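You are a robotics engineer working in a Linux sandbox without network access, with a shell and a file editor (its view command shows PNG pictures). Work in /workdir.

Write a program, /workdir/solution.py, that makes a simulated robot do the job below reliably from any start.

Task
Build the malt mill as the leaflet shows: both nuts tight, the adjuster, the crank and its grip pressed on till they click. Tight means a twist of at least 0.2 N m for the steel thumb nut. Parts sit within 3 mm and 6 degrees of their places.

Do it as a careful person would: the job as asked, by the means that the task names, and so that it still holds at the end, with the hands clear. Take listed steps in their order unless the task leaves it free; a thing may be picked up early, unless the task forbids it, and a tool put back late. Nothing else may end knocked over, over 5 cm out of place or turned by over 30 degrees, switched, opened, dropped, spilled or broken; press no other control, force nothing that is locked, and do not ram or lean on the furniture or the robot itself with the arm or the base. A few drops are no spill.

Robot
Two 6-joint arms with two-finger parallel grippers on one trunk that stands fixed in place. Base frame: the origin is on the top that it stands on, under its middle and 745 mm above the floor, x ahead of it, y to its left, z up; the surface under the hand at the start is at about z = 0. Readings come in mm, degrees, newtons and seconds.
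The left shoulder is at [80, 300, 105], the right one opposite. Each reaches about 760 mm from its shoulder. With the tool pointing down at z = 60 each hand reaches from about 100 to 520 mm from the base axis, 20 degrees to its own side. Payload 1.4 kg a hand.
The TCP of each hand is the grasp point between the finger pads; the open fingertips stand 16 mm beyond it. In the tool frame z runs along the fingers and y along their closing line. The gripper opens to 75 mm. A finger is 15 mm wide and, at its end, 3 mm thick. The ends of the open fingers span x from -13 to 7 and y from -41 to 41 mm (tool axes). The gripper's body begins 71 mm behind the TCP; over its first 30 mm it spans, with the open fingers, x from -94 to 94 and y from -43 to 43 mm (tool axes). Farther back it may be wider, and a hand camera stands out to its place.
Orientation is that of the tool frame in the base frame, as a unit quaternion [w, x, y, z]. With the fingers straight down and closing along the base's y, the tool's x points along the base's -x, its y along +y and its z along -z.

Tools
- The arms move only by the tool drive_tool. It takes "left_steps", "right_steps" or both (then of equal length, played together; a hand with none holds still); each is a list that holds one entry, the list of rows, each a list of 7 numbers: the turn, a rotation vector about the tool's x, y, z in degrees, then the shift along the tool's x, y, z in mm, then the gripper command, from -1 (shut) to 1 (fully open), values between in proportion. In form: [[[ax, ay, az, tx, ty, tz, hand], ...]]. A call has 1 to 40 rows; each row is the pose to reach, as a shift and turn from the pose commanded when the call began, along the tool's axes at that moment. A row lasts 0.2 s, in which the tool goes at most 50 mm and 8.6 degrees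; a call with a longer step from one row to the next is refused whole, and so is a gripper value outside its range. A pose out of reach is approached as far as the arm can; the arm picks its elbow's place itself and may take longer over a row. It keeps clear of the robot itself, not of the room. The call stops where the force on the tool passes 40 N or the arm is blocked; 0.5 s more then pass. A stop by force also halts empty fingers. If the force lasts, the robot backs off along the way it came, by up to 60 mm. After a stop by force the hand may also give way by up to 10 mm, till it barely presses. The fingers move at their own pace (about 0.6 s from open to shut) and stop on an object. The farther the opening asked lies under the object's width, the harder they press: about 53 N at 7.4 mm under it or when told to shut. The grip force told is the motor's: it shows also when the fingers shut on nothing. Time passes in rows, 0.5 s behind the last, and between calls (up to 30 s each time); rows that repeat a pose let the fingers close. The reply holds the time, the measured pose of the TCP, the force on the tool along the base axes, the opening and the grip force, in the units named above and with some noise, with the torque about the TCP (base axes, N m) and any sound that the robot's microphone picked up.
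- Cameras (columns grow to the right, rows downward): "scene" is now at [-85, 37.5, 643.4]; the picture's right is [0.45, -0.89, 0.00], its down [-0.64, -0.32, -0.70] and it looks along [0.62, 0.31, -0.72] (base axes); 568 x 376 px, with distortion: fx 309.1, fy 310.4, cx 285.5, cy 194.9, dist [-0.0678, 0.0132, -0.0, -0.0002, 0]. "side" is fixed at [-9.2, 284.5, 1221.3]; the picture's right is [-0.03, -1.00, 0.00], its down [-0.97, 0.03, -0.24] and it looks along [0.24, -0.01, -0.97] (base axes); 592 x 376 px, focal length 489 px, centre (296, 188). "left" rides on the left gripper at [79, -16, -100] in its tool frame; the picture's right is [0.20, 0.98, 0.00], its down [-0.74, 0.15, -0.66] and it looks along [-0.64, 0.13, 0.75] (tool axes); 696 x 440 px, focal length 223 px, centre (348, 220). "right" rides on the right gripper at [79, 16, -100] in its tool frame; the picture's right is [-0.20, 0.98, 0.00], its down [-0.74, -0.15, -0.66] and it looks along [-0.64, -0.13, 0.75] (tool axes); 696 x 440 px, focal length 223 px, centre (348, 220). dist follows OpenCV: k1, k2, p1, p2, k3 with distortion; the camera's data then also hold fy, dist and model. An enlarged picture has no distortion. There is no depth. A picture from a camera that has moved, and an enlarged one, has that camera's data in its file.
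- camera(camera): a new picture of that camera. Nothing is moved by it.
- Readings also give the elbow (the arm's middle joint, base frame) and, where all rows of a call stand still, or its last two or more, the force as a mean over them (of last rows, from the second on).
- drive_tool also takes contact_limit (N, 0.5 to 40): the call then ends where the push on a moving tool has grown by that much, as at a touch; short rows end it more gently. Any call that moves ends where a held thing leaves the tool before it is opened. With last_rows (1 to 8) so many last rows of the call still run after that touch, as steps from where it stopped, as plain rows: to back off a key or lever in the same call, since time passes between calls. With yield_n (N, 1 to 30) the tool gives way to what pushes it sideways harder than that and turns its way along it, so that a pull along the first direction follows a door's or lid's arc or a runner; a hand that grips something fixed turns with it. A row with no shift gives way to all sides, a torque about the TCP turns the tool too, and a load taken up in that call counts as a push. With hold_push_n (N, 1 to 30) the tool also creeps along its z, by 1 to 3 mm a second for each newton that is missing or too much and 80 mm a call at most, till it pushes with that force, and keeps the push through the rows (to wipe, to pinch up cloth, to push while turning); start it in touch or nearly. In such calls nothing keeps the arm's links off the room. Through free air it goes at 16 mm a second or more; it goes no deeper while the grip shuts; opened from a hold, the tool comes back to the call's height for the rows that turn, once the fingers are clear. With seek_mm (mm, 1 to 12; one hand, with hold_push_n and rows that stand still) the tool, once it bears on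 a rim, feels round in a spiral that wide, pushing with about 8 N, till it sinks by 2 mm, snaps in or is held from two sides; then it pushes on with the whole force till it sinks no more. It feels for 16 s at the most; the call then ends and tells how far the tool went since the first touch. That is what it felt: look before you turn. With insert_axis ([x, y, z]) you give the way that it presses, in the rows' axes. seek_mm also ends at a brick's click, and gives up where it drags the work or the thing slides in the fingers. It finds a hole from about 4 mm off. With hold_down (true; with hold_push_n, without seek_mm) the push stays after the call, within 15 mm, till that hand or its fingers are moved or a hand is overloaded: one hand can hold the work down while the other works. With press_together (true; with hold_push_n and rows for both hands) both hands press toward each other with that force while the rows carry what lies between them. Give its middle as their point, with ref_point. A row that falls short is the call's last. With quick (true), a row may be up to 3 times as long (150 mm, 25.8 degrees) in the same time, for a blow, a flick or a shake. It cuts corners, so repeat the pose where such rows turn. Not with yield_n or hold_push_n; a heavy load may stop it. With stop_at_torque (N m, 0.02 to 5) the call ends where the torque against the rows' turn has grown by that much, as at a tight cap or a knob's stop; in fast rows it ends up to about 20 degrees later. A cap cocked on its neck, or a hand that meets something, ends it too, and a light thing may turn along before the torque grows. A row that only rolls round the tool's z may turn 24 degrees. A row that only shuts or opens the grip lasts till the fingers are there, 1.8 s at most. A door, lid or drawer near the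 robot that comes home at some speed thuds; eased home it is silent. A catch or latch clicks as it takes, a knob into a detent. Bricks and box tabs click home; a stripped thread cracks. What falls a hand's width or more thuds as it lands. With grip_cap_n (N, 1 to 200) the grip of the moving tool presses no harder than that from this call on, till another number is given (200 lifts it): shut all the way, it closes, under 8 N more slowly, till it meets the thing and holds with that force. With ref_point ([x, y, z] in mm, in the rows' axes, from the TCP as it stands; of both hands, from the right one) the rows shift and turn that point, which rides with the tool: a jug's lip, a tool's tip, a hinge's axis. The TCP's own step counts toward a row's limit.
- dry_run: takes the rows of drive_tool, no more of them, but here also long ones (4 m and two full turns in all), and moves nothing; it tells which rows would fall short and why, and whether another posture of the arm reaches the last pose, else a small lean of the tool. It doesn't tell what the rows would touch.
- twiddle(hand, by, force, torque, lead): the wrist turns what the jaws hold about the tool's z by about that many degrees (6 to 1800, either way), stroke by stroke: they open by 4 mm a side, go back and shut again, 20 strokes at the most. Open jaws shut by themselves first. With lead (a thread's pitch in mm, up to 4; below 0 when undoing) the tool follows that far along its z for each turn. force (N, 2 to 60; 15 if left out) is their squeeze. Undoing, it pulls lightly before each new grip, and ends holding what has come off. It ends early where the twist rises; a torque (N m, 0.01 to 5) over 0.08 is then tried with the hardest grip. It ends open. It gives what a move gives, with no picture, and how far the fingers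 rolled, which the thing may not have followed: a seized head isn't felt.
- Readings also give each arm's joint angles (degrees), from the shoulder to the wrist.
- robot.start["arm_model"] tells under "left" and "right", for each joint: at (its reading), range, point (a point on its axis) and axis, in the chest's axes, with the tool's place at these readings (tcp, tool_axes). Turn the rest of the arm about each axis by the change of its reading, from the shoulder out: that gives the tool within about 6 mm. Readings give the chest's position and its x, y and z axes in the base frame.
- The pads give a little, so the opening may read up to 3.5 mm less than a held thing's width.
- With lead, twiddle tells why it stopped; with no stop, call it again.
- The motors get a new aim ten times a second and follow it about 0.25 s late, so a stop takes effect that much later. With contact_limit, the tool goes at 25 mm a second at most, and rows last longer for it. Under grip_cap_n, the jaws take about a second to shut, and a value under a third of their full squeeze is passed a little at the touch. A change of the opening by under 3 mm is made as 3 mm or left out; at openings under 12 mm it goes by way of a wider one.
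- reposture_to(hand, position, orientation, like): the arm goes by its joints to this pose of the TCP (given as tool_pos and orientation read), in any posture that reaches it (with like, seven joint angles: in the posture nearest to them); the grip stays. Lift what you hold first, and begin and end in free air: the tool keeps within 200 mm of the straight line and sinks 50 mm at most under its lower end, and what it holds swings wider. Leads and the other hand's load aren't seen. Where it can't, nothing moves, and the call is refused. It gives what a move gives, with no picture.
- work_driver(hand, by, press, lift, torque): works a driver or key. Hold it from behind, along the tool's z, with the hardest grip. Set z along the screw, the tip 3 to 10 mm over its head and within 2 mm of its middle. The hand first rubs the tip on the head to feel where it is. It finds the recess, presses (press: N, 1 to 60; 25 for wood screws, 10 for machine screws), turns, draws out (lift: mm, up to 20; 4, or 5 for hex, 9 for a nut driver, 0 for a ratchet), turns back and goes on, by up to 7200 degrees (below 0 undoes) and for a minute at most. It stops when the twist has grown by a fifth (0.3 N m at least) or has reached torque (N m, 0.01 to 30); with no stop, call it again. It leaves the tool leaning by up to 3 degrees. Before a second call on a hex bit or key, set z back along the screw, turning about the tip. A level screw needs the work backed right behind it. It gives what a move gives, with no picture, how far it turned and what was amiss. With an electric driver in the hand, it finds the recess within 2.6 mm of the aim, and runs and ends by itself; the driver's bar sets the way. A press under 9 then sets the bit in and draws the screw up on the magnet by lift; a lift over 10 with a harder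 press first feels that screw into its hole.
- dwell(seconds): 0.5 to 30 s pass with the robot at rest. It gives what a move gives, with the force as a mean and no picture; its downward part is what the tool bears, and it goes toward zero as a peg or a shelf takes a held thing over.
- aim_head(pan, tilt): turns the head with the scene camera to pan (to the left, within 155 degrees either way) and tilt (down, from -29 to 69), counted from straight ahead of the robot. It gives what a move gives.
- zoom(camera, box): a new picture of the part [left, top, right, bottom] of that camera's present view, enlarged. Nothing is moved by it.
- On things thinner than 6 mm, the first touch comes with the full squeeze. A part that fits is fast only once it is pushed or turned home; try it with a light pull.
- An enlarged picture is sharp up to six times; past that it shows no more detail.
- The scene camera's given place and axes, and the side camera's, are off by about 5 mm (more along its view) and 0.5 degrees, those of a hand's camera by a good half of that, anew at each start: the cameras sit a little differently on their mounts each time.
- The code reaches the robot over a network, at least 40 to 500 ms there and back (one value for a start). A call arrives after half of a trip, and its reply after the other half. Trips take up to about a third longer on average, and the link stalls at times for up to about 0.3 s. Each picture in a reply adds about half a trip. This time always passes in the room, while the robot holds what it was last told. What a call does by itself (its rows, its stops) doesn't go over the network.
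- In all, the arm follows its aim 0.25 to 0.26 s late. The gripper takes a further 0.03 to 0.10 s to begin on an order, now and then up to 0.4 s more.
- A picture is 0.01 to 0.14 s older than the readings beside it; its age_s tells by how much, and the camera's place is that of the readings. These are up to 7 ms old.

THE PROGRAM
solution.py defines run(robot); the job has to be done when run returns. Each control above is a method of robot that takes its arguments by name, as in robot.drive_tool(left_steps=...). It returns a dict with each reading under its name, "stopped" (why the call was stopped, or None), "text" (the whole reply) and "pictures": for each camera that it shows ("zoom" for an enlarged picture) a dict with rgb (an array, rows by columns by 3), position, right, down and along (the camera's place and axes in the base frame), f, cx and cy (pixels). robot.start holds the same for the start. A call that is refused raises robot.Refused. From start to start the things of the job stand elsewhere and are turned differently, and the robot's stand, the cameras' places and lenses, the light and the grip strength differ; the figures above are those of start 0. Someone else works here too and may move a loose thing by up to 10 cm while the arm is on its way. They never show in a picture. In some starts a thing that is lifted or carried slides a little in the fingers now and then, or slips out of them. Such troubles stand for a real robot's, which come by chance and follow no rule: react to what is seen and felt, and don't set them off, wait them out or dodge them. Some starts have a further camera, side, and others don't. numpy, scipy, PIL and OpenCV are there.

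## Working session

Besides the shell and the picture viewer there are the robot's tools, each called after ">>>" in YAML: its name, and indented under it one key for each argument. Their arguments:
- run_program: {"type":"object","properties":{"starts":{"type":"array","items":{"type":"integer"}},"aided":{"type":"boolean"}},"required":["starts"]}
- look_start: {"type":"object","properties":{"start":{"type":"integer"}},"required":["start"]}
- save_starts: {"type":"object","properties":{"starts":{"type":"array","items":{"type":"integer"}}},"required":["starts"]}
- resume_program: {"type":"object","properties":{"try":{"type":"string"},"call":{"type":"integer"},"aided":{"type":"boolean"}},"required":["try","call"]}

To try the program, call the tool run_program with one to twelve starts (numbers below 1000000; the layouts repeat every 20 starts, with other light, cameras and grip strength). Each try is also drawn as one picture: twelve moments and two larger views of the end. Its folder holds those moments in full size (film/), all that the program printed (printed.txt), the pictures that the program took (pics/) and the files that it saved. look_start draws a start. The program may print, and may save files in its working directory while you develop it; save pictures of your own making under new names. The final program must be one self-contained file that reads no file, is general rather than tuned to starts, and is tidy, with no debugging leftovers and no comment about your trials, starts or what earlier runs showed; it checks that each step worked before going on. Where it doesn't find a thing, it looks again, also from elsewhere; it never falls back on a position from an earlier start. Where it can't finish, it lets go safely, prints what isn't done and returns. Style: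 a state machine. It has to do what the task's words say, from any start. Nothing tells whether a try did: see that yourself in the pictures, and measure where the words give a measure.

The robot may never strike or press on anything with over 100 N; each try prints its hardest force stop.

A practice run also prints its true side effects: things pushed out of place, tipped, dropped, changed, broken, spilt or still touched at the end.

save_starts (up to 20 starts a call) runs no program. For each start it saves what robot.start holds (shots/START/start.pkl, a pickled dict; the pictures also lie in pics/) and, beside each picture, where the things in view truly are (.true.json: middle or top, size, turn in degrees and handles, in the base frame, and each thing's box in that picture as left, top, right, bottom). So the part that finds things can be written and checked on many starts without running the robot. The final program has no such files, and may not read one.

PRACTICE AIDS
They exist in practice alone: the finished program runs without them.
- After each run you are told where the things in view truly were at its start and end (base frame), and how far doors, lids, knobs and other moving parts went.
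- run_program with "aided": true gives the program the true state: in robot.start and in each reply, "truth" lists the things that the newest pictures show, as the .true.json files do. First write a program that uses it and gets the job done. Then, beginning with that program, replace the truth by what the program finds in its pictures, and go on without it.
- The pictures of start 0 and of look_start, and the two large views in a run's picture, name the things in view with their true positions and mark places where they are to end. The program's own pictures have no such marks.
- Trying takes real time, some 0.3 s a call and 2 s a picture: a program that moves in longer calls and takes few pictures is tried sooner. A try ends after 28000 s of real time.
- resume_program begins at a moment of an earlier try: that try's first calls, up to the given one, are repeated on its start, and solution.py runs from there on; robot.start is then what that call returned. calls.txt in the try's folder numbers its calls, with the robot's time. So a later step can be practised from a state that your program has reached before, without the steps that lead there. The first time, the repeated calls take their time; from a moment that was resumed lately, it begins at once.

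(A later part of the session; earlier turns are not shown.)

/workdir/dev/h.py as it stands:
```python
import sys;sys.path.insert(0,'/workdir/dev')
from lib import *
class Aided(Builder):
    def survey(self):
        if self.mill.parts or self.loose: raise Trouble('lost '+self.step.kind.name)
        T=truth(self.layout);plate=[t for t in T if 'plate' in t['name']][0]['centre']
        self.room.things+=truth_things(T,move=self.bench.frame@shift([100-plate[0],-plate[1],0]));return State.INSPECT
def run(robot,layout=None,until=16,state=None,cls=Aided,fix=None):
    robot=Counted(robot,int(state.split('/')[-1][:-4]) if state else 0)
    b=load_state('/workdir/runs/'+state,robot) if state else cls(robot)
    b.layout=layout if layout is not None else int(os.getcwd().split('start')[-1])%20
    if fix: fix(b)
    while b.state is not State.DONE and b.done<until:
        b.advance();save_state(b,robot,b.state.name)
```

```bash
cd /workdir; ls; wc -l src/* dev/*.py; cat solution.py
```

```text
dev
pics
runs
shots
solution.py
src
start0
    22 src/a_head.py
   181 src/b_kin.py
    58 src/c_calib.py
   135 src/d_shapes.py
   224 src/e_vision.py
   187 src/f_parts.py
   134 src/g_room.py
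   123 src/h_arm.py
    57 src/i_eye.py
   215 src/j_find.py
   149 src/k_plan.py
   229 src/l_hand.py
   126 src/m_builder.py
     8 dev/cal0.py
    18 dev/d1.py
    40 dev/d2.py
    19 dev/d3.py
    14 dev/d4.py
    31 dev/dims.py
    20 dev/e1.py
    34 dev/e2.py
    41 dev/e3.py
    27 dev/e4.py
    46 dev/e5.py
    18 dev/e6.py
    18 dev/e7.py
    39 dev/errm.py
    28 dev/exp0.py
    15 dev/fake.py
    21 dev/g1.py
    14 dev/h.py
    37 dev/kin0.py
    80 dev/lib.py
   106 dev/old_sift_calib.py
    10 dev/p1.py
    18 dev/p2.py
    17 dev/p3.py
    13 dev/p4.py
    68 dev/sfm.py
    13 dev/sheet.py
    17 dev/t1.py
    15 dev/t10.py
    15 dev/t11.py
    14 dev/t12.py
    10 dev/t13.py
    14 dev/t14.py
    14 dev/t2.py
    50 dev/t3.py
    12 dev/t4.py
    11 dev/t5.py
    11 dev/t6.py
     9 dev/t7.py
    21 dev/t8.py
    21 dev/t9.py
    12 dev/t_cal.py
     9 dev/trk.py
    16 dev/trk2.py
  2924 total
import sys;sys.path.insert(0,'/workdir/dev')
import h
def run(robot): h.run(robot,until=11)
```

```bash
cd /workdir; cat src/a_head.py src/b_kin.py src/c_calib.py src/d_shapes.py
```

```text
"""Builds the malt mill as its leaflet shows, with the left arm and the camera on its hand.

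Lengths are in mm, angles in degrees and forces in N. Poses are 4x4 matrices; the table's top is z = 0.
"""
import copy
import itertools
from dataclasses import dataclass, field, replace
from enum import Enum, auto
from functools import cache, cached_property

import cv2
import numpy as np
from scipy import fft, ndimage
from scipy.optimize import least_squares
from scipy.sparse.csgraph import dijkstra
from scipy.spatial.transform import Rotation

UP = np.array([0.0, 0.0, 1.0])


class Trouble(Exception):
    """A move that cannot be planned, or that did not go as planned."""


# ---------------------------------------------------------------- poses

def pose(rotation=np.eye(3), position=(0, 0, 0)):
    rotation, position = np.asarray(rotation, float), np.asarray(position, float)
    out = np.zeros(np.broadcast_shapes(rotation.shape[:-2], position.shape[:-1]) + (4, 4))
    out[..., :3, :3], out[..., :3, 3], out[..., 3, 3] = rotation, position, 1
    return out


def shift(position):
    return pose(position=position)


def turn(axis, degrees):
    """A turn about the x, y or z axis (0, 1 or 2)."""
    angle = np.radians(degrees)
    i, j = (axis + 1) % 3, (axis + 2) % 3
    out = np.zeros(np.shape(angle) + (4, 4))
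    out[..., axis, axis] = out[..., 3, 3] = 1
    out[..., i, i] = out[..., j, j] = np.cos(angle)
    out[..., j, i] = np.sin(angle)
    out[..., i, j] = -out[..., j, i]
    return out


def inverse(frame):
    back = np.swapaxes(frame[..., :3, :3], -1, -2)
    return pose(back, -(back @ frame[..., :3, 3:])[..., 0])


def apply(frame, points):
    points = np.asarray(points, float)
    if points.ndim == 1:
        return frame[..., :3, :3] @ points + frame[..., :3, 3]
    return points @ np.swapaxes(frame[..., :3, :3], -1, -2) + frame[..., None, :3, 3]


def from_twist(twist):
    """The pose given by a rotation vector and a shift."""
    return pose(Rotation.from_rotvec(twist[:3], degrees=True).as_matrix(), twist[3:])


def to_twist(frame):
    return np.r_[Rotation.from_matrix(frame[:3, :3]).as_rotvec(degrees=True), frame[:3, 3]]


def length(vectors):
    return np.linalg.norm(vectors, axis=-1)


def unit(vectors):
    return vectors / np.maximum(length(vectors), 1e-9)[..., None]


def angle_between(a, b):
    return np.degrees(np.arccos(np.clip(np.sum(unit(a) * unit(b), -1), -1, 1)))


def heading(vector):
    return np.degrees(np.arctan2(vector[..., 1], vector[..., 0]))


def wrap(degrees):
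    return (degrees + 180) % 360 - 180


def swing(frame, axis):
    """The frame turned about its origin by the least angle that lays its z along the axis."""
    normal = np.cross(frame[:3, 2], axis)
    if length(normal) < 1e-9:
        normal = frame[:3, 0]
    rotation = Rotation.from_rotvec(unit(normal) * angle_between(frame[:3, 2], axis), degrees=True)
    return pose(rotation.as_matrix() @ frame[:3, :3], frame[:3, 3])


def spins(step):
    return turn(2, np.arange(0, 360, step))


def grid(*axes):
    """All combinations of the given values, one array for each axis."""
    return [values.ravel() for values in np.meshgrid(*axes, indexing="ij")]


# ---------------------------------------------------------------- the left arm's kinematics

ARM_FOOT = np.array([60.0, 300.0, 105.0])
SHOULDER_OUT, UPPER_ARM, FOREARM, WRIST_DROP = 20.0, 264.0, (245.0, 60.0), 74.0
WRIST_TO_TCP = np.array([44.0, 0.0, 166.3])
JOINT_MIN = np.array([-148.0, -88.0, 2.0, -88.0, 2.0, -118.0])
JOINT_MAX = np.array([173.0, 118.0, 175.0, 88.0, 178.0, 118.0])
WORK_MIN = np.maximum(JOINT_MIN, [-110, -55, 22, -88, 10, -118])
WORK_MAX = np.minimum(JOINT_MAX, [105, 118, 175, 88, 170, 118])


def link_frames(joints):
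    """The frames at the shoulder, elbow, forearm's end, wrist and TCP."""
    q = np.moveaxis(np.asarray(joints, float), -1, 0)
    shoulder = shift(ARM_FOOT) @ turn(2, -q[0]) @ shift([SHOULDER_OUT, 0, 0]) @ turn(1, q[1])
    elbow = shoulder @ shift([0, 0, UPPER_ARM]) @ turn(1, q[2] - 90)
    knuckle = elbow @ shift([FOREARM[0], 0, FOREARM[1]]) @ turn(1, q[3] - 90)
    wrist = knuckle @ shift([0, 0, -WRIST_DROP]) @ turn(0, q[4] - 90)
    tool = wrist @ turn(2, q[5]) @ turn(1, 180) @ shift(WRIST_TO_TCP)
    return shoulder, elbow, knuckle, wrist, tool


def forward(joints):
    return link_frames(joints)[-1]


def backward(tool):
    """The joint angles of a TCP pose, NaN beyond the arm's length."""
    wrist = apply(tool, -WRIST_TO_TCP) - ARM_FOOT
    yaw = heading(wrist)
    local = turn(2, -yaw) @ tool @ turn(1, 180)
    pitch = np.arctan2(local[..., 0, 2], local[..., 2, 2])
    out = length(wrist[..., :2]) - SHOULDER_OUT + WRIST_DROP * np.sin(pitch)
    high = wrist[..., 2] + WRIST_DROP * np.cos(pitch)
    fore = np.hypot(*FOREARM)
    with np.errstate(invalid="ignore"):
        bend = np.arccos((out ** 2 + high ** 2 - UPPER_ARM ** 2 - fore ** 2) / (2 * UPPER_ARM * fore))
    second = np.arctan2(out, high) - np.arctan2(fore * np.sin(bend), UPPER_ARM + fore * np.cos(bend))
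    third = bend + np.arctan2(FOREARM[1], FOREARM[0])
    return np.degrees(np.stack([
        -np.radians(yaw), second, third, pitch + np.pi - second - third,
        np.arccos(np.clip(local[..., 1, 2], -1, 1)), np.arctan2(local[..., 1, 0], local[..., 1, 1])], -1))


def joint_axes(joints):
    """A point on each joint's axis and its direction, and the frames of the links."""
    frames = shoulder, elbow, knuckle, wrist, tool = link_frames(joints)
    across = shoulder[..., :3, 1]
    points = [np.broadcast_to(ARM_FOOT, across.shape)] + [f[..., :3, 3] for f in (shoulder, elbow, knuckle, wrist, wrist)]
    axes = [np.broadcast_to(-UP, across.shape), across, across, across, wrist[..., :3, 0], wrist[..., :3, 2]]
    return np.stack(points, -2), np.stack(axes, -2), frames


def jacobian(joints):
    """How far the TCP goes for each degree of each joint (3 x 6)."""
    points, axes, frames = joint_axes(joints)
    return np.radians(np.cross(axes, frames[-1][:3, 3] - points)).T


@dataclass
class Load:
    """A force on the tool, along the base axes, and the point of the tool frame where it acts."""
    force: np.ndarray = field(default_factory=lambda: np.zeros(3))
    point: np.ndarray = field(default_factory=lambda: np.zeros(3))


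def joint_torques(joints, load):
    """The torques that the arm's own weight and that the load put on the joints, in N m."""
    points, axes, (shoulder, elbow, knuckle, wrist, tool) = joint_axes(joints)

    def torque(force, at):
        return np.sum(np.cross(at[..., None, :] - points, force[..., None, :]) * axes, -1) / 1000

    links = [(2, 11.8, apply(shoulder, [0, 0, UPPER_ARM / 2])), (3, 9.8, apply(elbow, [122, 0, 30])),
             (4, 4.4, apply(knuckle, [0, 0, -37])), (5, 3.9, wrist[..., :3, 3]), (6, 6.9, apply(tool, [-44, 0, -100]))]
    own = sum(torque(-weight * UP, centre) * (np.arange(6) < carriers) for carriers, weight, centre in links)
    return own, torque(load.force, tool[..., :3, 3] + (tool[..., :3, :3] @ load.point[..., None])[..., 0])


def joint_room(joints):
    """How far the joint nearest to the end of its working range is from it; negative beyond."""
    return np.nan_to_num(np.minimum(joints - WORK_MIN, WORK_MAX - joints).min(-1), nan=-99)


def read_tool(reply):
    w, x, y, z = reply["left_orientation"]
    return pose(Rotation.from_quat([x, y, z, w]).as_matrix(), reply["left_tool_pos"])


def read_joints(reply):
    """The joint readings, sharpened with the finer reading of the TCP's place."""
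    joints = np.delete(np.array(reply["left_joint angles"], float), 2)
    slope = jacobian(joints)
    miss = reply["left_tool_pos"] - forward(joints)[:3, 3]
    return joints + slope.T @ np.linalg.solve(slope @ slope.T + 4 * np.eye(3), miss)


# ---------------------------------------------------------------- where the hand and its camera truly are

CAMERA_MOUNT = pose(Rotation.from_matrix([[0.202, -0.739, -0.643], [0.979, 0.152, 0.133], [0, -0.656, 0.755]])
                    .as_matrix(), [78.7, -16.3, -100.1])
FOCAL, PICTURE = 223.1, np.array([696, 440])
BACKLASH = np.array([0.1, 0, 0, 0, 0, 0])
MOTOR_GIVE = np.degrees(1 / np.array([80, 80, 80, 10, 10, 10]))  # degrees for each N m, which the readings show

# What the readings miss, joint by joint: an offset, a give under torque, a play and an error of scale.
USUAL_ERRORS = np.array([[0, 0, 0, 0, 0, 0], [0, 0.03, 0.015, 0.28, 0.6, 0.6], [0, 0.17, 0, 0.05, 0.15, 0], [0] * 6])
ERROR_SPREAD = np.array([[0, 2, 2, 2.5, 2, 3], [0, 0.015, 0.02, 0.08, 0.3, 0], [0, 0.1, 0, 0.1, 0.2, 0],
                         [0.3, 0.2, 0.2, 0.2, 0.3, 0.15]])
PLAY_TORQUE = np.array([0.25, 0.25, 0.25, 0.05, 0.05, 0.05])
HOME = np.array([0.0, 10, 80, 65, 90, 0])


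@dataclass
class Stance:
    """What the true pose of the hand follows from: the joint readings and the torques on the joints."""
    joints: np.ndarray
    torques: np.ndarray


@dataclass
class Calibration:
    """The errors of the joints, the place of the camera on the hand and that of the arm on the table."""
    errors: np.ndarray = field(default_factory=USUAL_ERRORS.copy)
    mount: np.ndarray = field(default_factory=CAMERA_MOUNT.copy)
    foot: np.ndarray = field(default_factory=lambda: np.eye(4))

    SPREAD = np.r_[ERROR_SPREAD.ravel(), 0.3, 0.3, 0.3, 2.5, 2.5, 5, 0.7, 1, 4]

    @classmethod
    def from_deviations(cls, deviations):
        errors, mount, foot = np.split(deviations * cls.SPREAD, [24, 30])
        return cls(USUAL_ERRORS + errors.reshape(4, 6), CAMERA_MOUNT @ from_twist(mount),
                   from_twist([*foot[:2], 0, 0, 0, foot[2]]))

    def error(self, joints, torques):
        offset, give, play, scale = self.errors
        return offset + give * torques + play * np.tanh(torques / PLAY_TORQUE) + scale * np.radians(joints - HOME)

    def joints(self, stance):
        return stance.joints + self.error(stance.joints, stance.torques)

    def tool(self, joints):
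        return self.foot @ forward(joints)

    def solve(self, tool):
        return backward(inverse(self.foot) @ tool)

    def command(self, joints, load):
        """What the motors must be told so that the joints truly stand there and bear the load."""
        reading = joints - self.errors[0]
        own, outer = joint_torques(reading, load)
        return joints - self.error(reading, own + outer) - MOTOR_GIVE * outer


# ---------------------------------------------------------------- shapes

@dataclass
class Solid:
    """A box or a cylinder along z, with round holes (x, y, radius, from z, to z) along z."""
    centre: np.ndarray
    half: np.ndarray
    is_round: bool
    holes: tuple = ()

    def distance(self, points):
        """How far the points lie outside; the holes count as filled."""
        offset = np.abs(points - self.centre)
        if self.is_round:
            over = np.stack([np.hypot(offset[..., 0], offset[..., 1]), offset[..., 2]], -1) - self.half[1:]
        else:
            over = offset - self.half
        return length(np.maximum(over, 0)) + np.minimum(over.max(-1), 0)

    def hides(self, points, eye, margin):
        """Whether the solid, grown by the margin, lies between each point and the eye."""
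        start, way, half = points - self.centre, eye - points + 1e-9, self.half + margin
        ends = (np.array([-half, half])[:, None] - start) / way
        enter, leave = np.maximum(ends.min(0).max(1), 0), np.minimum(ends.max(0).min(1), 1)
        if self.is_round:
            a, b = np.sum(way[:, :2] ** 2, 1), np.sum(way[:, :2] * start[:, :2], 1)
            root = np.sqrt(np.maximum(b * b - a * (np.sum(start[:, :2] ** 2, 1) - half[0] ** 2), 0))
            enter, leave = np.maximum(enter, (-b - root) / a), np.minimum(leave, (-b + root) / a)
        hidden = enter < leave
        for x, y, radius, low, high in self.holes:
            passes = True
            for step in (enter, leave):
                at = points + way * step[:, None]
                passes &= (np.hypot(at[:, 0] - x, at[:, 1] - y) < radius - margin) & (at[:, 2] > low) & (at[:, 2] < high)
            hidden &= ~passes
        return hidden


class Shape:
    """Solids, and the edges by which a picture shows them."""

    def __init__(self):
        self.solids, self.lines, self.arcs, self.barrels = [], [], [], []

    def box(self, centre, size, holes=(), axes=(0, 1, 2)):
        """A box with holes (x, y, radius) through it, and edges along the given axes."""
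        centre, half = np.array(centre, float), np.array(size) / 2
        self.solids.append(Solid(centre, half, False, tuple((x, y, r, -1e3, 1e3) for x, y, r in holes)))
        for axis, a, b in itertools.product(axes, (-1, 1), (-1, 1)):
            self.lines.append([centre + half * np.roll([end, a, b], axis) for end in (-1, 1)])
        self.arcs += [(x, y, centre[2] + side * half[2], r, 0, 360) for x, y, r in holes for side in (-1, 1)]
        return self

    def lathe(self, profile, at=(0, 0), bore=(), arc=(0, 360)):
        """A turned body from the (radius, z) outlines of its outside and of its bore, bottom first."""
        holes = ()
        if bore:
            holes = ((*at, min(bore)[0], bore[0][1] - 0.1, bore[-1][1] + 0.1),)
            self.arcs += [(*at, z, radius, 0, 360) for radius, z in bore]
        self.arcs += [(*at, z, radius, *arc) for radius, z in profile]
        for (r0, z0), (r1, z1) in zip(profile, profile[1:]):
            if z1 > z0:
                half = np.array([min(r0, r1), min(r0, r1), (z1 - z0) / 2])
                self.solids.append(Solid(np.array([*at, (z0 + z1) / 2]), half, True, holes))
                if r0 == r1:
                    self.barrels.append((*at, z0, z1, r0))
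        return self

    def add(self, other, offset):
        """Takes in another shape, shifted by the offset."""
        x, y, z = offset
        self.solids += [replace(solid, centre=solid.centre + offset, holes=tuple(
            np.add(hole, (x, y, 0, z, z)) for hole in solid.holes)) for solid in other.solids]
        self.lines += [np.add(line, offset) for line in other.lines]
        self.arcs += [np.add(arc, (x, y, z, 0, 0, 0)) for arc in other.arcs]
        self.barrels += [np.add(barrel, (x, y, z, z, 0)) for barrel in other.barrels]
        return self

    @cached_property
    def size(self):
        return length(np.ptp(self.corners, axis=0))

    @cached_property
    def corners(self):
        """The corners of the box around the shape."""
        ends = np.array([solid.centre + side * solid.half for solid in self.solids for side in (-1, 1)])
        return np.stack(grid(*zip(ends.min(0), ends.max(0))), 1)

    @cached_property
    def skin(self):
        """Points on the surface of the shape."""
        points = []
        for solid in self.solids:
            spots = np.stack(grid(*[np.linspace(-0.9, 0.9, 3 + int(half ** 0.7)) for half in solid.half]), 1)
            if solid.is_round:
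                out = np.maximum(length(spots[:, :2]), np.abs(spots[:, 2]))
            else:
                out = np.abs(spots).max(1)
            spots = solid.centre + (spots / out[:, None].clip(0.1))[out > 0.8] * solid.half
            for x, y, radius, low, high in solid.holes:
                spots = spots[(length(spots[:, :2] - (x, y)) > radius + 1) | (spots[:, 2] < low) | (spots[:, 2] > high)]
            points.append(spots)
        return np.concatenate(points)

    def distance(self, points):
        return np.min([solid.distance(points) for solid in self.solids], 0)

    def hides(self, points, eye, margin=-0.15):
        hidden = np.zeros(len(points), bool)
        for solid in self.solids:
            hidden |= solid.hides(points, eye, margin)
        return hidden

    def edges(self, eye, spacing):
        """Points along all edges and along the flanks of the barrels as seen from the eye, and their directions."""
        lines, points, ways = list(self.lines), [], []
        for x, y, low, high, radius in self.barrels:
            towards = eye[:2] - (x, y)
            if length(towards) > radius:
                for side in (-1, 1):
                    angle = np.arctan2(towards[1], towards[0]) + side * np.arccos(radius / length(towards))
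                    lines.append([np.array([x + radius * np.cos(angle), y + radius * np.sin(angle), z])
                                  for z in (low, high)])
        for start, end in lines:
            count = max(int(length(end - start) / spacing), 1)
            points.append(start + np.outer((np.arange(count) + 0.5) / count, end - start))
            ways.append(np.tile(unit(end - start), (count, 1)))
        for x, y, z, radius, first, last in self.arcs:
            count = max(int(np.radians(last - first) * radius / spacing), 12)
            angle = np.radians(np.linspace(first, last, count, endpoint=False))
            points.append(np.c_[x + radius * np.cos(angle), y + radius * np.sin(angle), np.full(count, z)])
            ways.append(np.c_[-np.sin(angle), np.cos(angle), 0 * angle])
        return np.concatenate(points), np.concatenate(ways)
```

```bash
cd /workdir; cat src/e_vision.py src/f_parts.py
```

```text
# ---------------------------------------------------------------- fitting shapes to pictures

def edge_field(image, faint):
    """For each pixel the way of its edge, as a complex number of twice the angle that is near 1 for a clear edge."""
    across, down = [cv2.Sobel(image, cv2.CV_32F, *order, scale=1 / 8) for order in ((1, 0), (0, 1))]
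    xx, xy, yy = [cv2.transform(a * b, np.ones((1, 3))) for a, b in ((across, across), (across, down), (down, down))]
    return (xx - yy + 2j * xy) * (1 / (xx + yy + np.float32(faint) ** 2))


def doubled(normals):
    return (normals[..., 0] + 1j * normals[..., 1]) ** 2


class View:
    """A picture of the hand's camera, with the pose of the camera and the things that may hide others in it."""

    def __init__(self, picture, stance, opening=75.0):
        self.rgb, self.focal, self.stance, self.opening = picture["rgb"], picture["f"], stance, opening
        self.centre = np.array([picture["cx"], picture["cy"]]) - 0.5
        self.size = np.array(self.rgb.shape[1::-1])
        self.smooth = cv2.GaussianBlur(self.rgb.astype(np.float32), (0, 0), 0.8)
        self.grain = max(np.median(length(np.diff(self.smooth[::4], axis=1))), 0.25)
        self.camera = self.tool = None
        self.blockers, self.fields = [], {}

    def place(self, calibration):
        self.tool = calibration.tool(calibration.joints(self.stance))
        self.camera = self.tool @ calibration.mount
        return self

    def behind(self, blockers):
        view = copy.copy(self)
        view.blockers = blockers
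        return view

    def among(self, things, target):
        """The same view with those things as blockers that may stand between the camera and the target."""
        eye, middle = self.camera[:3, 3], target.middle()

        def in_the_way(thing):
            sight = np.linspace(eye, middle, 20)
            return thing.kind.shape.distance(apply(inverse(thing.frame), sight)).min() < target.kind.shape.size / 2

        return self.behind([thing for thing in things if thing is not target and in_the_way(thing)])

    def colours(self, thing):
        """The z in its own frame and the colour of each visible point of a thing."""
        shape = thing.kind.shape
        points = shape.skin[~shape.hides(shape.skin, apply(inverse(thing.frame), self.camera[:3, 3]))]
        points = points[self.shows(apply(thing.frame, points))]
        columns, rows = np.round(self.project(apply(thing.frame, points))).astype(int).T
        return points[:, 2], self.smooth[rows, columns]

    def table_points(self, step):
        """Where the lines of sight of every so many pixels meet the table."""
        rows, columns = grid(*[np.arange(step / 2, size, step) for size in self.size[::-1]])
        ways = np.c_[(np.c_[columns, rows] - self.centre) / self.focal, np.ones(len(rows))] @ self.camera[:3, :3].T
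        return self.camera[:3, 3] - ways * self.camera[2, 3] / np.minimum(ways[:, 2:], -0.05)

    def project(self, points):
        local = (points - self.camera[:3, 3]) @ self.camera[:3, :3]
        return local[..., :2] / np.maximum(local[..., 2:], 1) * self.focal + self.centre

    def mm_per_pixel(self, point):
        local = apply(inverse(self.camera), point)
        return max(local[2], 20) / self.focal

    def shows(self, points, border=3):
        """Whether the points lie in the picture and neither the gripper nor a blocker hides them."""
        pixels = self.project(points)
        seen = np.all((pixels > border) & (pixels < self.size - 1 - border), 1)
        seen &= (points - self.camera[:3, 3]) @ self.camera[:3, 2] > 20
        to_tool = inverse(self.tool)
        seen[seen] = ~gripper_hides(apply(to_tool, points[seen]), apply(to_tool, self.camera[:3, 3]), self.opening)
        for thing in self.blockers:
            back = inverse(thing.frame)
            seen[seen] = ~thing.kind.shape.hides(apply(back, points[seen]), apply(back, self.camera[:3, 3]), 0.5)
        return seen

    def outline(self, shape, frame, spacing):
        """The visible edge points of a shape, their pixels, and the normals of the edges in the picture."""
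        eye = apply(inverse(frame), self.camera[:3, 3])
        points, ways = shape.edges(eye, spacing)
        clear = ~shape.hides(points, eye)
        points, ways = apply(frame, points[clear]), ways[clear] @ frame[:3, :3].T
        seen = self.shows(points)
        points, ways = points[seen], ways[seen]
        pixels = self.project(points)
        along = self.project(points + 0.1 * ways) - pixels
        long_enough = length(along) > 0.025 / self.mm_per_pixel(frame[:3, 3])
        return points[long_enough], pixels[long_enough], unit(along[long_enough]) @ [[0, 1], [-1, 0]]

    def agreement(self, shape, frames, blur):
        """How well the edges of the shape lie on the picture's in each of some like poses, and how many count."""
        middle = frames[len(frames) // 2]
        points, _, normals = self.outline(shape, middle, shape.size / 25)
        if len(points) < 8:
            return np.zeros(len(frames)), 0
        step = max(round(0.7 * blur / self.mm_per_pixel(points.mean(0))), 1)
        if step not in self.fields:
            small = cv2.resize(self.smooth, None, fx=1 / step, fy=1 / step, interpolation=cv2.INTER_AREA)
            self.fields[step] = np.pad(edge_field(small, 1.5 + self.grain), 1)
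        edges = self.fields[step]
        pixels = (self.project(apply(frames @ inverse(middle), points)) + 0.5) / step + 1
        columns, rows = np.moveaxis(np.clip(pixels, 0, np.array(edges.shape[::-1]) - 1).astype(int), -1, 0)
        return (edges[rows, columns] * doubled(normals).conj()).real.sum(1), len(points)

    def steps(self, pixels, normals, reach):
        """Where the colour steps along each normal, and how clearly (0 to 1; 0 where it does not)."""
        offsets = np.arange(-reach - 2, reach + 3, dtype=np.float32)
        along = normals @ [[0, 1], [-1, 0]]
        colours = 0
        for side in (-2, 0, 2):
            at = (pixels + side * along)[:, None] + offsets[:, None] * normals[:, None]
            colours = colours + cv2.remap(self.smooth, at.astype(np.float32), None, cv2.INTER_LINEAR,
                                          borderMode=cv2.BORDER_REPLICATE) / 3
        slope = length(colours[:, 2:] - colours[:, :-2]) / 2
        left, middle, right = slope[:, :-2], slope[:, 1:-1], slope[:, 2:]
        peak = (middle > left) & (middle >= right)
        where = offsets[2:-2] + np.where(peak, (right - left) / np.maximum(2 * (2 * middle - left - right), 1e-6), 0)
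        return where, peak * middle ** 2 / (middle ** 2 + (3 * self.grain) ** 2)


FINGER_SIDES = np.array([[1, 0, 0, 8.5], [0, 0, 1, 18], [-0.69, 0, 0.72, 24], [0, 0, -1, 75], [-1, 0, 0, 97],
                         [0, -1, 0, 1.0], [0, 0.94, 0.34, 10.5], [0, 1, 0, 29]])


def gripper_hides(points, eye, opening):
    """Whether a finger or the gripper's body lies between the points and the eye, all in the tool frame."""
    hidden = Solid(np.array([-44, 0, -105]), np.array([54, 48, 37]), False).hides(points, eye, 0)
    for side in (-1, 1):
        start, end = [p * [1, side, 1] - [0, opening / 2, 0] for p in (points, eye)]
        room = FINGER_SIDES[:, 3] - start @ FINGER_SIDES[:, :3].T
        rate = (end - start) @ FINGER_SIDES[:, :3].T + 1e-9
        enter = np.where(rate < 0, room / rate, 0).max(1, initial=0)
        hidden |= enter < np.where(rate > 0, room / rate, 1).min(1, initial=1)
    return hidden


def pixel_slopes(view, points, normals, pivot):
    """How far each point crosses its edge in the picture for each degree and mm of a twist about the pivot."""
    local = (points - view.camera[:3, 3]) @ view.camera[:3, :3]
    push = np.c_[normals, -np.sum(normals * local[:, :2], 1) / local[:, 2]] * view.focal / local[:, 2:]
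    push = push @ view.camera[:3, :3].T
    return np.c_[np.radians(np.cross(points - pivot, push)), push]


def nudge(frame, twist):
    """The frame turned about its own origin and shifted, both along the base axes."""
    step = from_twist(twist)
    return pose(step[:3, :3] @ frame[:3, :3], frame[:3, 3] + step[:3, 3])


def offset_from(frame, origin):
    return np.r_[to_twist(frame @ inverse(origin))[:3], frame[:3, 3] - origin[:3, 3]]


@dataclass
class Fit:
    frame: np.ndarray
    support: float
    points: int
    information: np.ndarray


def refine(shape, frame, views, spread, tolerances=(2.0, 1.0, 0.5, 0.3), prior=None):
    """Moves a shape till its edges lie on those of the pictures.

    The spread says how far it may go from the prior: six standard deviations, or their covariance.
    The support is the share of the visible edges found, beyond what chance gives.
    """
    prior = frame if prior is None else prior
    stiffness = np.linalg.inv(np.diag(np.square(spread, dtype=float)) if np.ndim(spread) == 1 else spread)
    spacing = np.clip(shape.size / 50, 1.2, 6)
    support, count, information = 0.0, 0, np.zeros((6, 6))
    for tolerance in tolerances:
        evidence = []
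        for view in views:
            points, pixels, normals = view.outline(shape, frame, spacing)
            if len(points) >= 8:
                scale = view.mm_per_pixel(points.mean(0))
                width = max(tolerance / scale, 0.7)
                evidence.append((pixel_slopes(view, points, normals, frame[:3, 3]), width, scale,
                                 *view.steps(pixels, normals, int(max(2.5 * width, 5)))))
        if not evidence:
            return Fit(frame, 0.0, 0, information)
        twist, away = np.zeros(6), offset_from(frame, prior)
        for _ in range(5):
            information, pull, found, count = np.zeros((6, 6)), np.zeros(6), 0.0, 0
            for slopes, width, scale, where, clarity in evidence:
                merit = clarity * np.exp(-0.5 * ((where - (slopes @ twist)[:, None]) / width) ** 2)
                rows, best = np.arange(len(where)), merit.argmax(1)
                noise = (max(0.4 * width, 0.15 / scale)) ** 2 * max(len(rows) / 30, 1)
                weighted = slopes.T * merit[rows, best] / noise
                information += weighted @ slopes
                pull += weighted @ where[rows, best]
                found += merit[rows, best].sum() - 0.5 * np.minimum(2.5 * width * clarity.mean(1), 1).sum()
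                count += len(rows)
            twist = np.linalg.solve(information + stiffness, pull - stiffness @ away)
        frame, support = nudge(frame, twist), found / count
    return Fit(frame, support, count, information)


def best_of(shape, frames, views, blur=1.5):
    """The one of some like poses that agrees best with the pictures, and how well (up to 1)."""
    sums, counts = zip(*[view.agreement(shape, frames, blur) for view in views])
    scores = np.sum(sums, 0) / max(sum(counts), 1)
    return frames[scores.argmax()], scores.max()


def displaced(frame, reach, step, yaws=(0,)):
    """The frame shifted sideways by all multiples of the step within the reach, and turned about the upright."""
    offsets = np.arange(-(reach // step), reach // step + 1) * step
    x, y, yaw = grid(offsets, offsets, yaws)
    return pose(turn(2, yaw)[:, :3, :3] @ frame[:3, :3], frame[:3, 3] + np.c_[x, y, 0 * x])


def tipped(frame, reach, step):
    """The frame tipped about its origin by all multiples of the step within the reach."""
    angles = np.arange(-(reach // step), reach // step + 1) * step
    x, y = grid(angles, angles)
    return pose((turn(0, x) @ turn(1, y))[:, :3, :3] @ frame[:3, :3], frame[:3, 3])


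# ---------------------------------------------------------------- the things of the job

MAT_TOP, MILL_FLOOR = 12.0, 29.6
ROLLER_X, ROD_X, ROD_TOP, CRANK_ARM = 16.5, 60.0, 123.2, 100.0


@dataclass
class Band:
    """A stretch where the fingers can hold a part. It runs along z of its frame, and they close along y."""
    width: float
    low: float
    high: float
    frame: np.ndarray = field(default_factory=lambda: np.eye(4))
    flaw: float = 0.0


@dataclass(eq=False)
class Kind:
    """A sort of thing. A part's frame lies under its middle as it sits in the mill, with z up."""
    name: str
    shape: Shape
    count: int = 1
    colours: tuple = ()  # each with the z from which on it holds
    bands: tuple = ()
    lies: tuple = ((0, 0),)  # the turns about x and y in which it can come to rest
    weight: float = 0.1
    centre: tuple = (0, 0, 8)
    is_round: bool = True
    reversible: bool = False
    stages: tuple = ((0, 0), (0, 90))  # the turns in which it may be put down on the way

    @cached_property
    def middle(self):
        return self.shape.corners.mean(0)

    def resting(self, turns):
        """The pose in which it rests with these turns, with its middle over the origin."""
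        frame = turn(1, turns[1]) @ turn(0, turns[0])
        points = apply(frame, self.shape.edges(np.zeros(3), 2)[0])
        return shift([*-(points.min(0) + points.max(0))[:2] / 2, -points[:, 2].min()]) @ frame


@dataclass(eq=False)
class Thing:
    kind: Kind
    frame: np.ndarray

    def corners(self):
        return apply(self.frame, self.kind.shape.corners)

    def middle(self):
        return self.corners().mean(0)

    def surround(self, margin):
        """Points around the thing, a margin away."""
        corners = self.kind.shape.corners
        return apply(self.frame, corners + margin * np.sign(corners - self.kind.middle))

    def skin(self):
        return apply(self.frame, self.kind.shape.skin)

    def overlaps(self, other):
        return self.is_near(other, 0) and any(np.quantile(a.distance(b.skin()), 0.1) < -1.5
                                              for a, b in ((self, other), (other, self))) or (
            other.kind in PARTS and length(self.middle() - other.middle()) < 12)

    def is_near(self, other, reach):
        mine, others = self.corners(), other.corners()
        return np.all(mine.min(0) < others.max(0) + reach) and np.all(others.min(0) < mine.max(0) + reach)

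    def gap(self, others):
        """How far the thing is from touching the table or any of the others; negative inside them."""
        skin = self.skin()
        return min([skin[:, 2].min()] + [other.distance(skin).min() for other in others if self.is_near(other, 20)])

    def dropped(self, others):
        """The thing lowered or raised till it rests on the table or on one of the others."""
        thing = replace(self, frame=shift(14 * UP) @ self.frame)
        for _ in range(4):
            thing.frame = shift(-np.clip(thing.gap(others), -4, 40) * UP) @ thing.frame
        return thing

    def distance(self, points):
        return self.kind.shape.distance(apply(inverse(self.frame), points))


def roller(name, top, tip):
    shape = Shape().lathe([(4, 0), (5, 1), (5, 16), (15, 16), (16, 17), (16, 91), (15, 92), (5, 92),
                           (5, top - 1), (4, top)])
    return Kind(name, shape, 1, ((0, (122, 122, 114)), (top - 10, tip)), (Band(32, 17, 91), Band(10, 92, top - 1)),
                ((0, 0), (0, 90)), 5.0, (0, 0, 57), stages=((0, 90),))


def base_shape():
    shape = Shape().box((0, 0, -20), (199.6, 109.8, 14))
    shape.box((0, 0, -6.5), (155.7, 53.7, 13), [(side * ROLLER_X, 0, 8.2) for side in (-1, 1)])
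    for side in (-1, 1):
        shape.lathe([(3.95, 0), (3.95, ROD_TOP - 1), (2.9, ROD_TOP)], (side * ROD_X, 0))
    return shape


def crank_shape():
    shape = Shape().lathe([(10.6, 0), (10.6, 24)], bore=[(5.5, 0), (5.5, 18)])
    shape.box((CRANK_ARM / 2, 0, 28), (CRANK_ARM, 22, 8), axes=(0,))
    shape.lathe([(11, 24), (11, 32)], arc=(90, 270)).lathe([(11, 24), (11, 32)], (CRANK_ARM, 0), arc=(-90, 90))
    return shape.lathe([(3.4, 32), (3.4, 67), (2.6, 68)], (CRANK_ARM, 0))


ANY_WAY = (0, 0), (0, 90), (0, 180)
BASE = Kind("base", base_shape(), is_round=False)
BUSH = Kind("bush", Shape().lathe([(7.4, 0), (8, 0.6), (8, 9), (11, 9), (11, 15.65), (10.65, 16)], bore=[(5.2, 0), (5.2, 15), (6.2, 16)]), 4, ((0, (126, 100, 59)),),
            (Band(22, 9, 16), Band(16, 1, 9)), ((0, 0), (0, 72), (0, 180)), stages=((0, 0), (0, 90), (0, 105)))
LONG_ROLLER, SHORT_ROLLER = roller("long roller", 145, (80, 120, 86)), roller("short roller", 133, (170, 155, 58))
RING = Kind("ring", Shape().lathe([(11.5, 0), (11.5, 8.5)], bore=[(5.4, 0), (5.4, 8.5)]), 2, ((0, (182, 182, 173)),),
            (Band(23, 0, 8.5),), ((0, 0), (0, 90)), centre=(0, 0, 4.25), reversible=True)
TUBE = Kind("tube", Shape().lathe([(9.9, 0), (9.9, 93)], bore=[(5.2, 0), (5.2, 93)]), 2, ((0, (37, 40, 37)),),
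            (Band(20, 0, 93),), ((0, 0), (0, 90)), 0.3, (0, 0, 46.5), reversible=True)
PLATE = Kind("end plate", Shape().box((0, 0, 5), (155.7, 53.7, 9.7), [
    (side * x, 0, radius) for side in (-1, 1) for x, radius in ((ROLLER_X, 8.2), (ROD_X, 4.6))]), 1, ((0, (188, 69, 59)),),
    (Band(54, -24, 24, shift([0, 0, 5]) @ turn(1, 90)),), weight=2.0, centre=(0, 0, 5), is_round=False, stages=((0, 0),))
NUT = Kind("nut", Shape().lathe([(9, 0), (9, 4), (11.7, 4), (11.7, 16)], bore=[(4.2, 0), (4.2, 16)]), 2, ((0, (73, 80, 76)),),
           (Band(23.4, 4, 16),), ANY_WAY, 0.4)
ADJUSTER = Kind("adjuster", Shape().lathe([(11.5, 0), (11.5, 14.8), (10.3, 16)], bore=[(5.2, 0), (5.2, 12)]), 1, ((0, (165, 140, 47)),),
                (Band(23, 0, 14.8),), ANY_WAY)
CRANK = Kind("crank", crank_shape(), 1, ((0, (53, 82, 60)), (36, (120, 126, 122))), (
    Band(22, 0, 32), Band(21.2, 0, 23, turn(2, 90)), Band(8, 12, 90, shift([0, 0, 28]) @ turn(1, 90) @ turn(2, 90)),
    Band(6.8, 33, 67, shift([CRANK_ARM, 0, 0]) @ turn(2, 90))),
    ((0, 0), (90, 0), (-90, 0), (0, 15), (180, -20)), 0.7, (42, 0, 26), is_round=False, stages=((0, 15), (-90, 0)))
GRIP = Kind("grip", Shape().lathe([(10.5, 0), (11.5, 1), (11.5, 40), (11.5, 57), (9.5, 60)], bore=[(4.2, 0), (4.2, 40)]), 1, ((0, (138, 109, 72)),),
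            (Band(23, 1, 57),), ANY_WAY, 0.2, (0, 0, 31))
PARTS = BUSH, LONG_ROLLER, SHORT_ROLLER, RING, TUBE, PLATE, NUT, ADJUSTER, CRANK, GRIP

STANDS, CRANK_REST = np.array([[100, 280.4, MAT_TOP], [100, 190.3, MAT_TOP]]), np.array([10, -283.5, MAT_TOP])


def bench_shape():
    """The mat, with the two roller stands, the crank's rest and the battens for the end plate."""
    shape = Shape().box((0, 0, MAT_TOP / 2), (320, 740, MAT_TOP)).box(CRANK_REST + 12 * UP, (44, 16, 24))
    for stand, side in zip(STANDS, (-1, 1)):
        shape.box(stand + 9 * UP, (34, 34, 18), [(*stand[:2], 5.5)]).box((100, 40 * side, MAT_TOP + 5), (66, 8, 10))
    return shape


BENCH = Kind("bench", bench_shape(), is_round=False)


def block(low, high, frame=np.eye(4)):
    """A box-shaped space to keep out of."""
    return Thing(Kind("block", Shape().box(np.add(low, high) / 2, np.subtract(high, low))), frame)


def surroundings(bench):
    """The leaning leaflets, the wall behind them and the clutter on both sides of the mat."""
    return [block((0, -295, 0), (40, 155, 420), bench @ shift([180, 0, 0]) @ turn(1, 30)),
            block((0, -800, 0), (40, 800, 420), bench @ shift([191, 0, 0]) @ turn(1, 30)),
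            block((330, -800, 0), (400, 800, 900), bench),
            block((-500, -800, 0), (200, -465, 45), bench), block((-500, 525, 0), (200, 800, 70), bench)]


TRUNK = [block((-95, -60, 0), (50, 60, 800)), block((-100, -430, 0), (600, -235, 500))]


@dataclass(eq=False)
class Step:
    """A part's seat in the frame of the base, how far above it the part begins to fit, and how hard it is pressed."""
    kind: Kind
    seat: tuple
    entry: float
    push: float = 8.0
    drop: float = 0.0  # how far above its seat it may be let go
    lean: float = 0.0
    catches: tuple = ()  # further heights at which it may catch
    slack: float = 4.0  # how far above its seat it may stop before it is pressed


LEAFLET = (
    Step(BUSH, (ROLLER_X, 0, -9), 9, drop=3), Step(BUSH, (-ROLLER_X, 0, -9), 9, drop=3),
    Step(LONG_ROLLER, (ROLLER_X, 0, -9), 16), Step(SHORT_ROLLER, (-ROLLER_X, 0, -9), 16),
    Step(RING, (ROLLER_X, 0, 83), 53, drop=3), Step(RING, (-ROLLER_X, 0, 83), 41, drop=3),
    Step(TUBE, (ROD_X, 0, 0), ROD_TOP), Step(TUBE, (-ROD_X, 0, 0), ROD_TOP),
    Step(PLATE, (0, 0, 93), 43, lean=9, catches=(31,)),
    Step(BUSH, (ROLLER_X, 0, 94), 42, drop=3, catches=(9,)), Step(BUSH, (-ROLLER_X, 0, 94), 30, drop=3, catches=(9,)),
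    Step(NUT, (ROD_X, 0, 103), 20.2, slack=20), Step(NUT, (-ROD_X, 0, 103), 20.2, slack=20),
    Step(ADJUSTER, (-ROLLER_X, 0, 112), 12, 28), Step(CRANK, (ROLLER_X, 0, 118), 18, 3),
    Step(GRIP, (ROLLER_X + CRANK_ARM, 0, 150), 36, 28))
```

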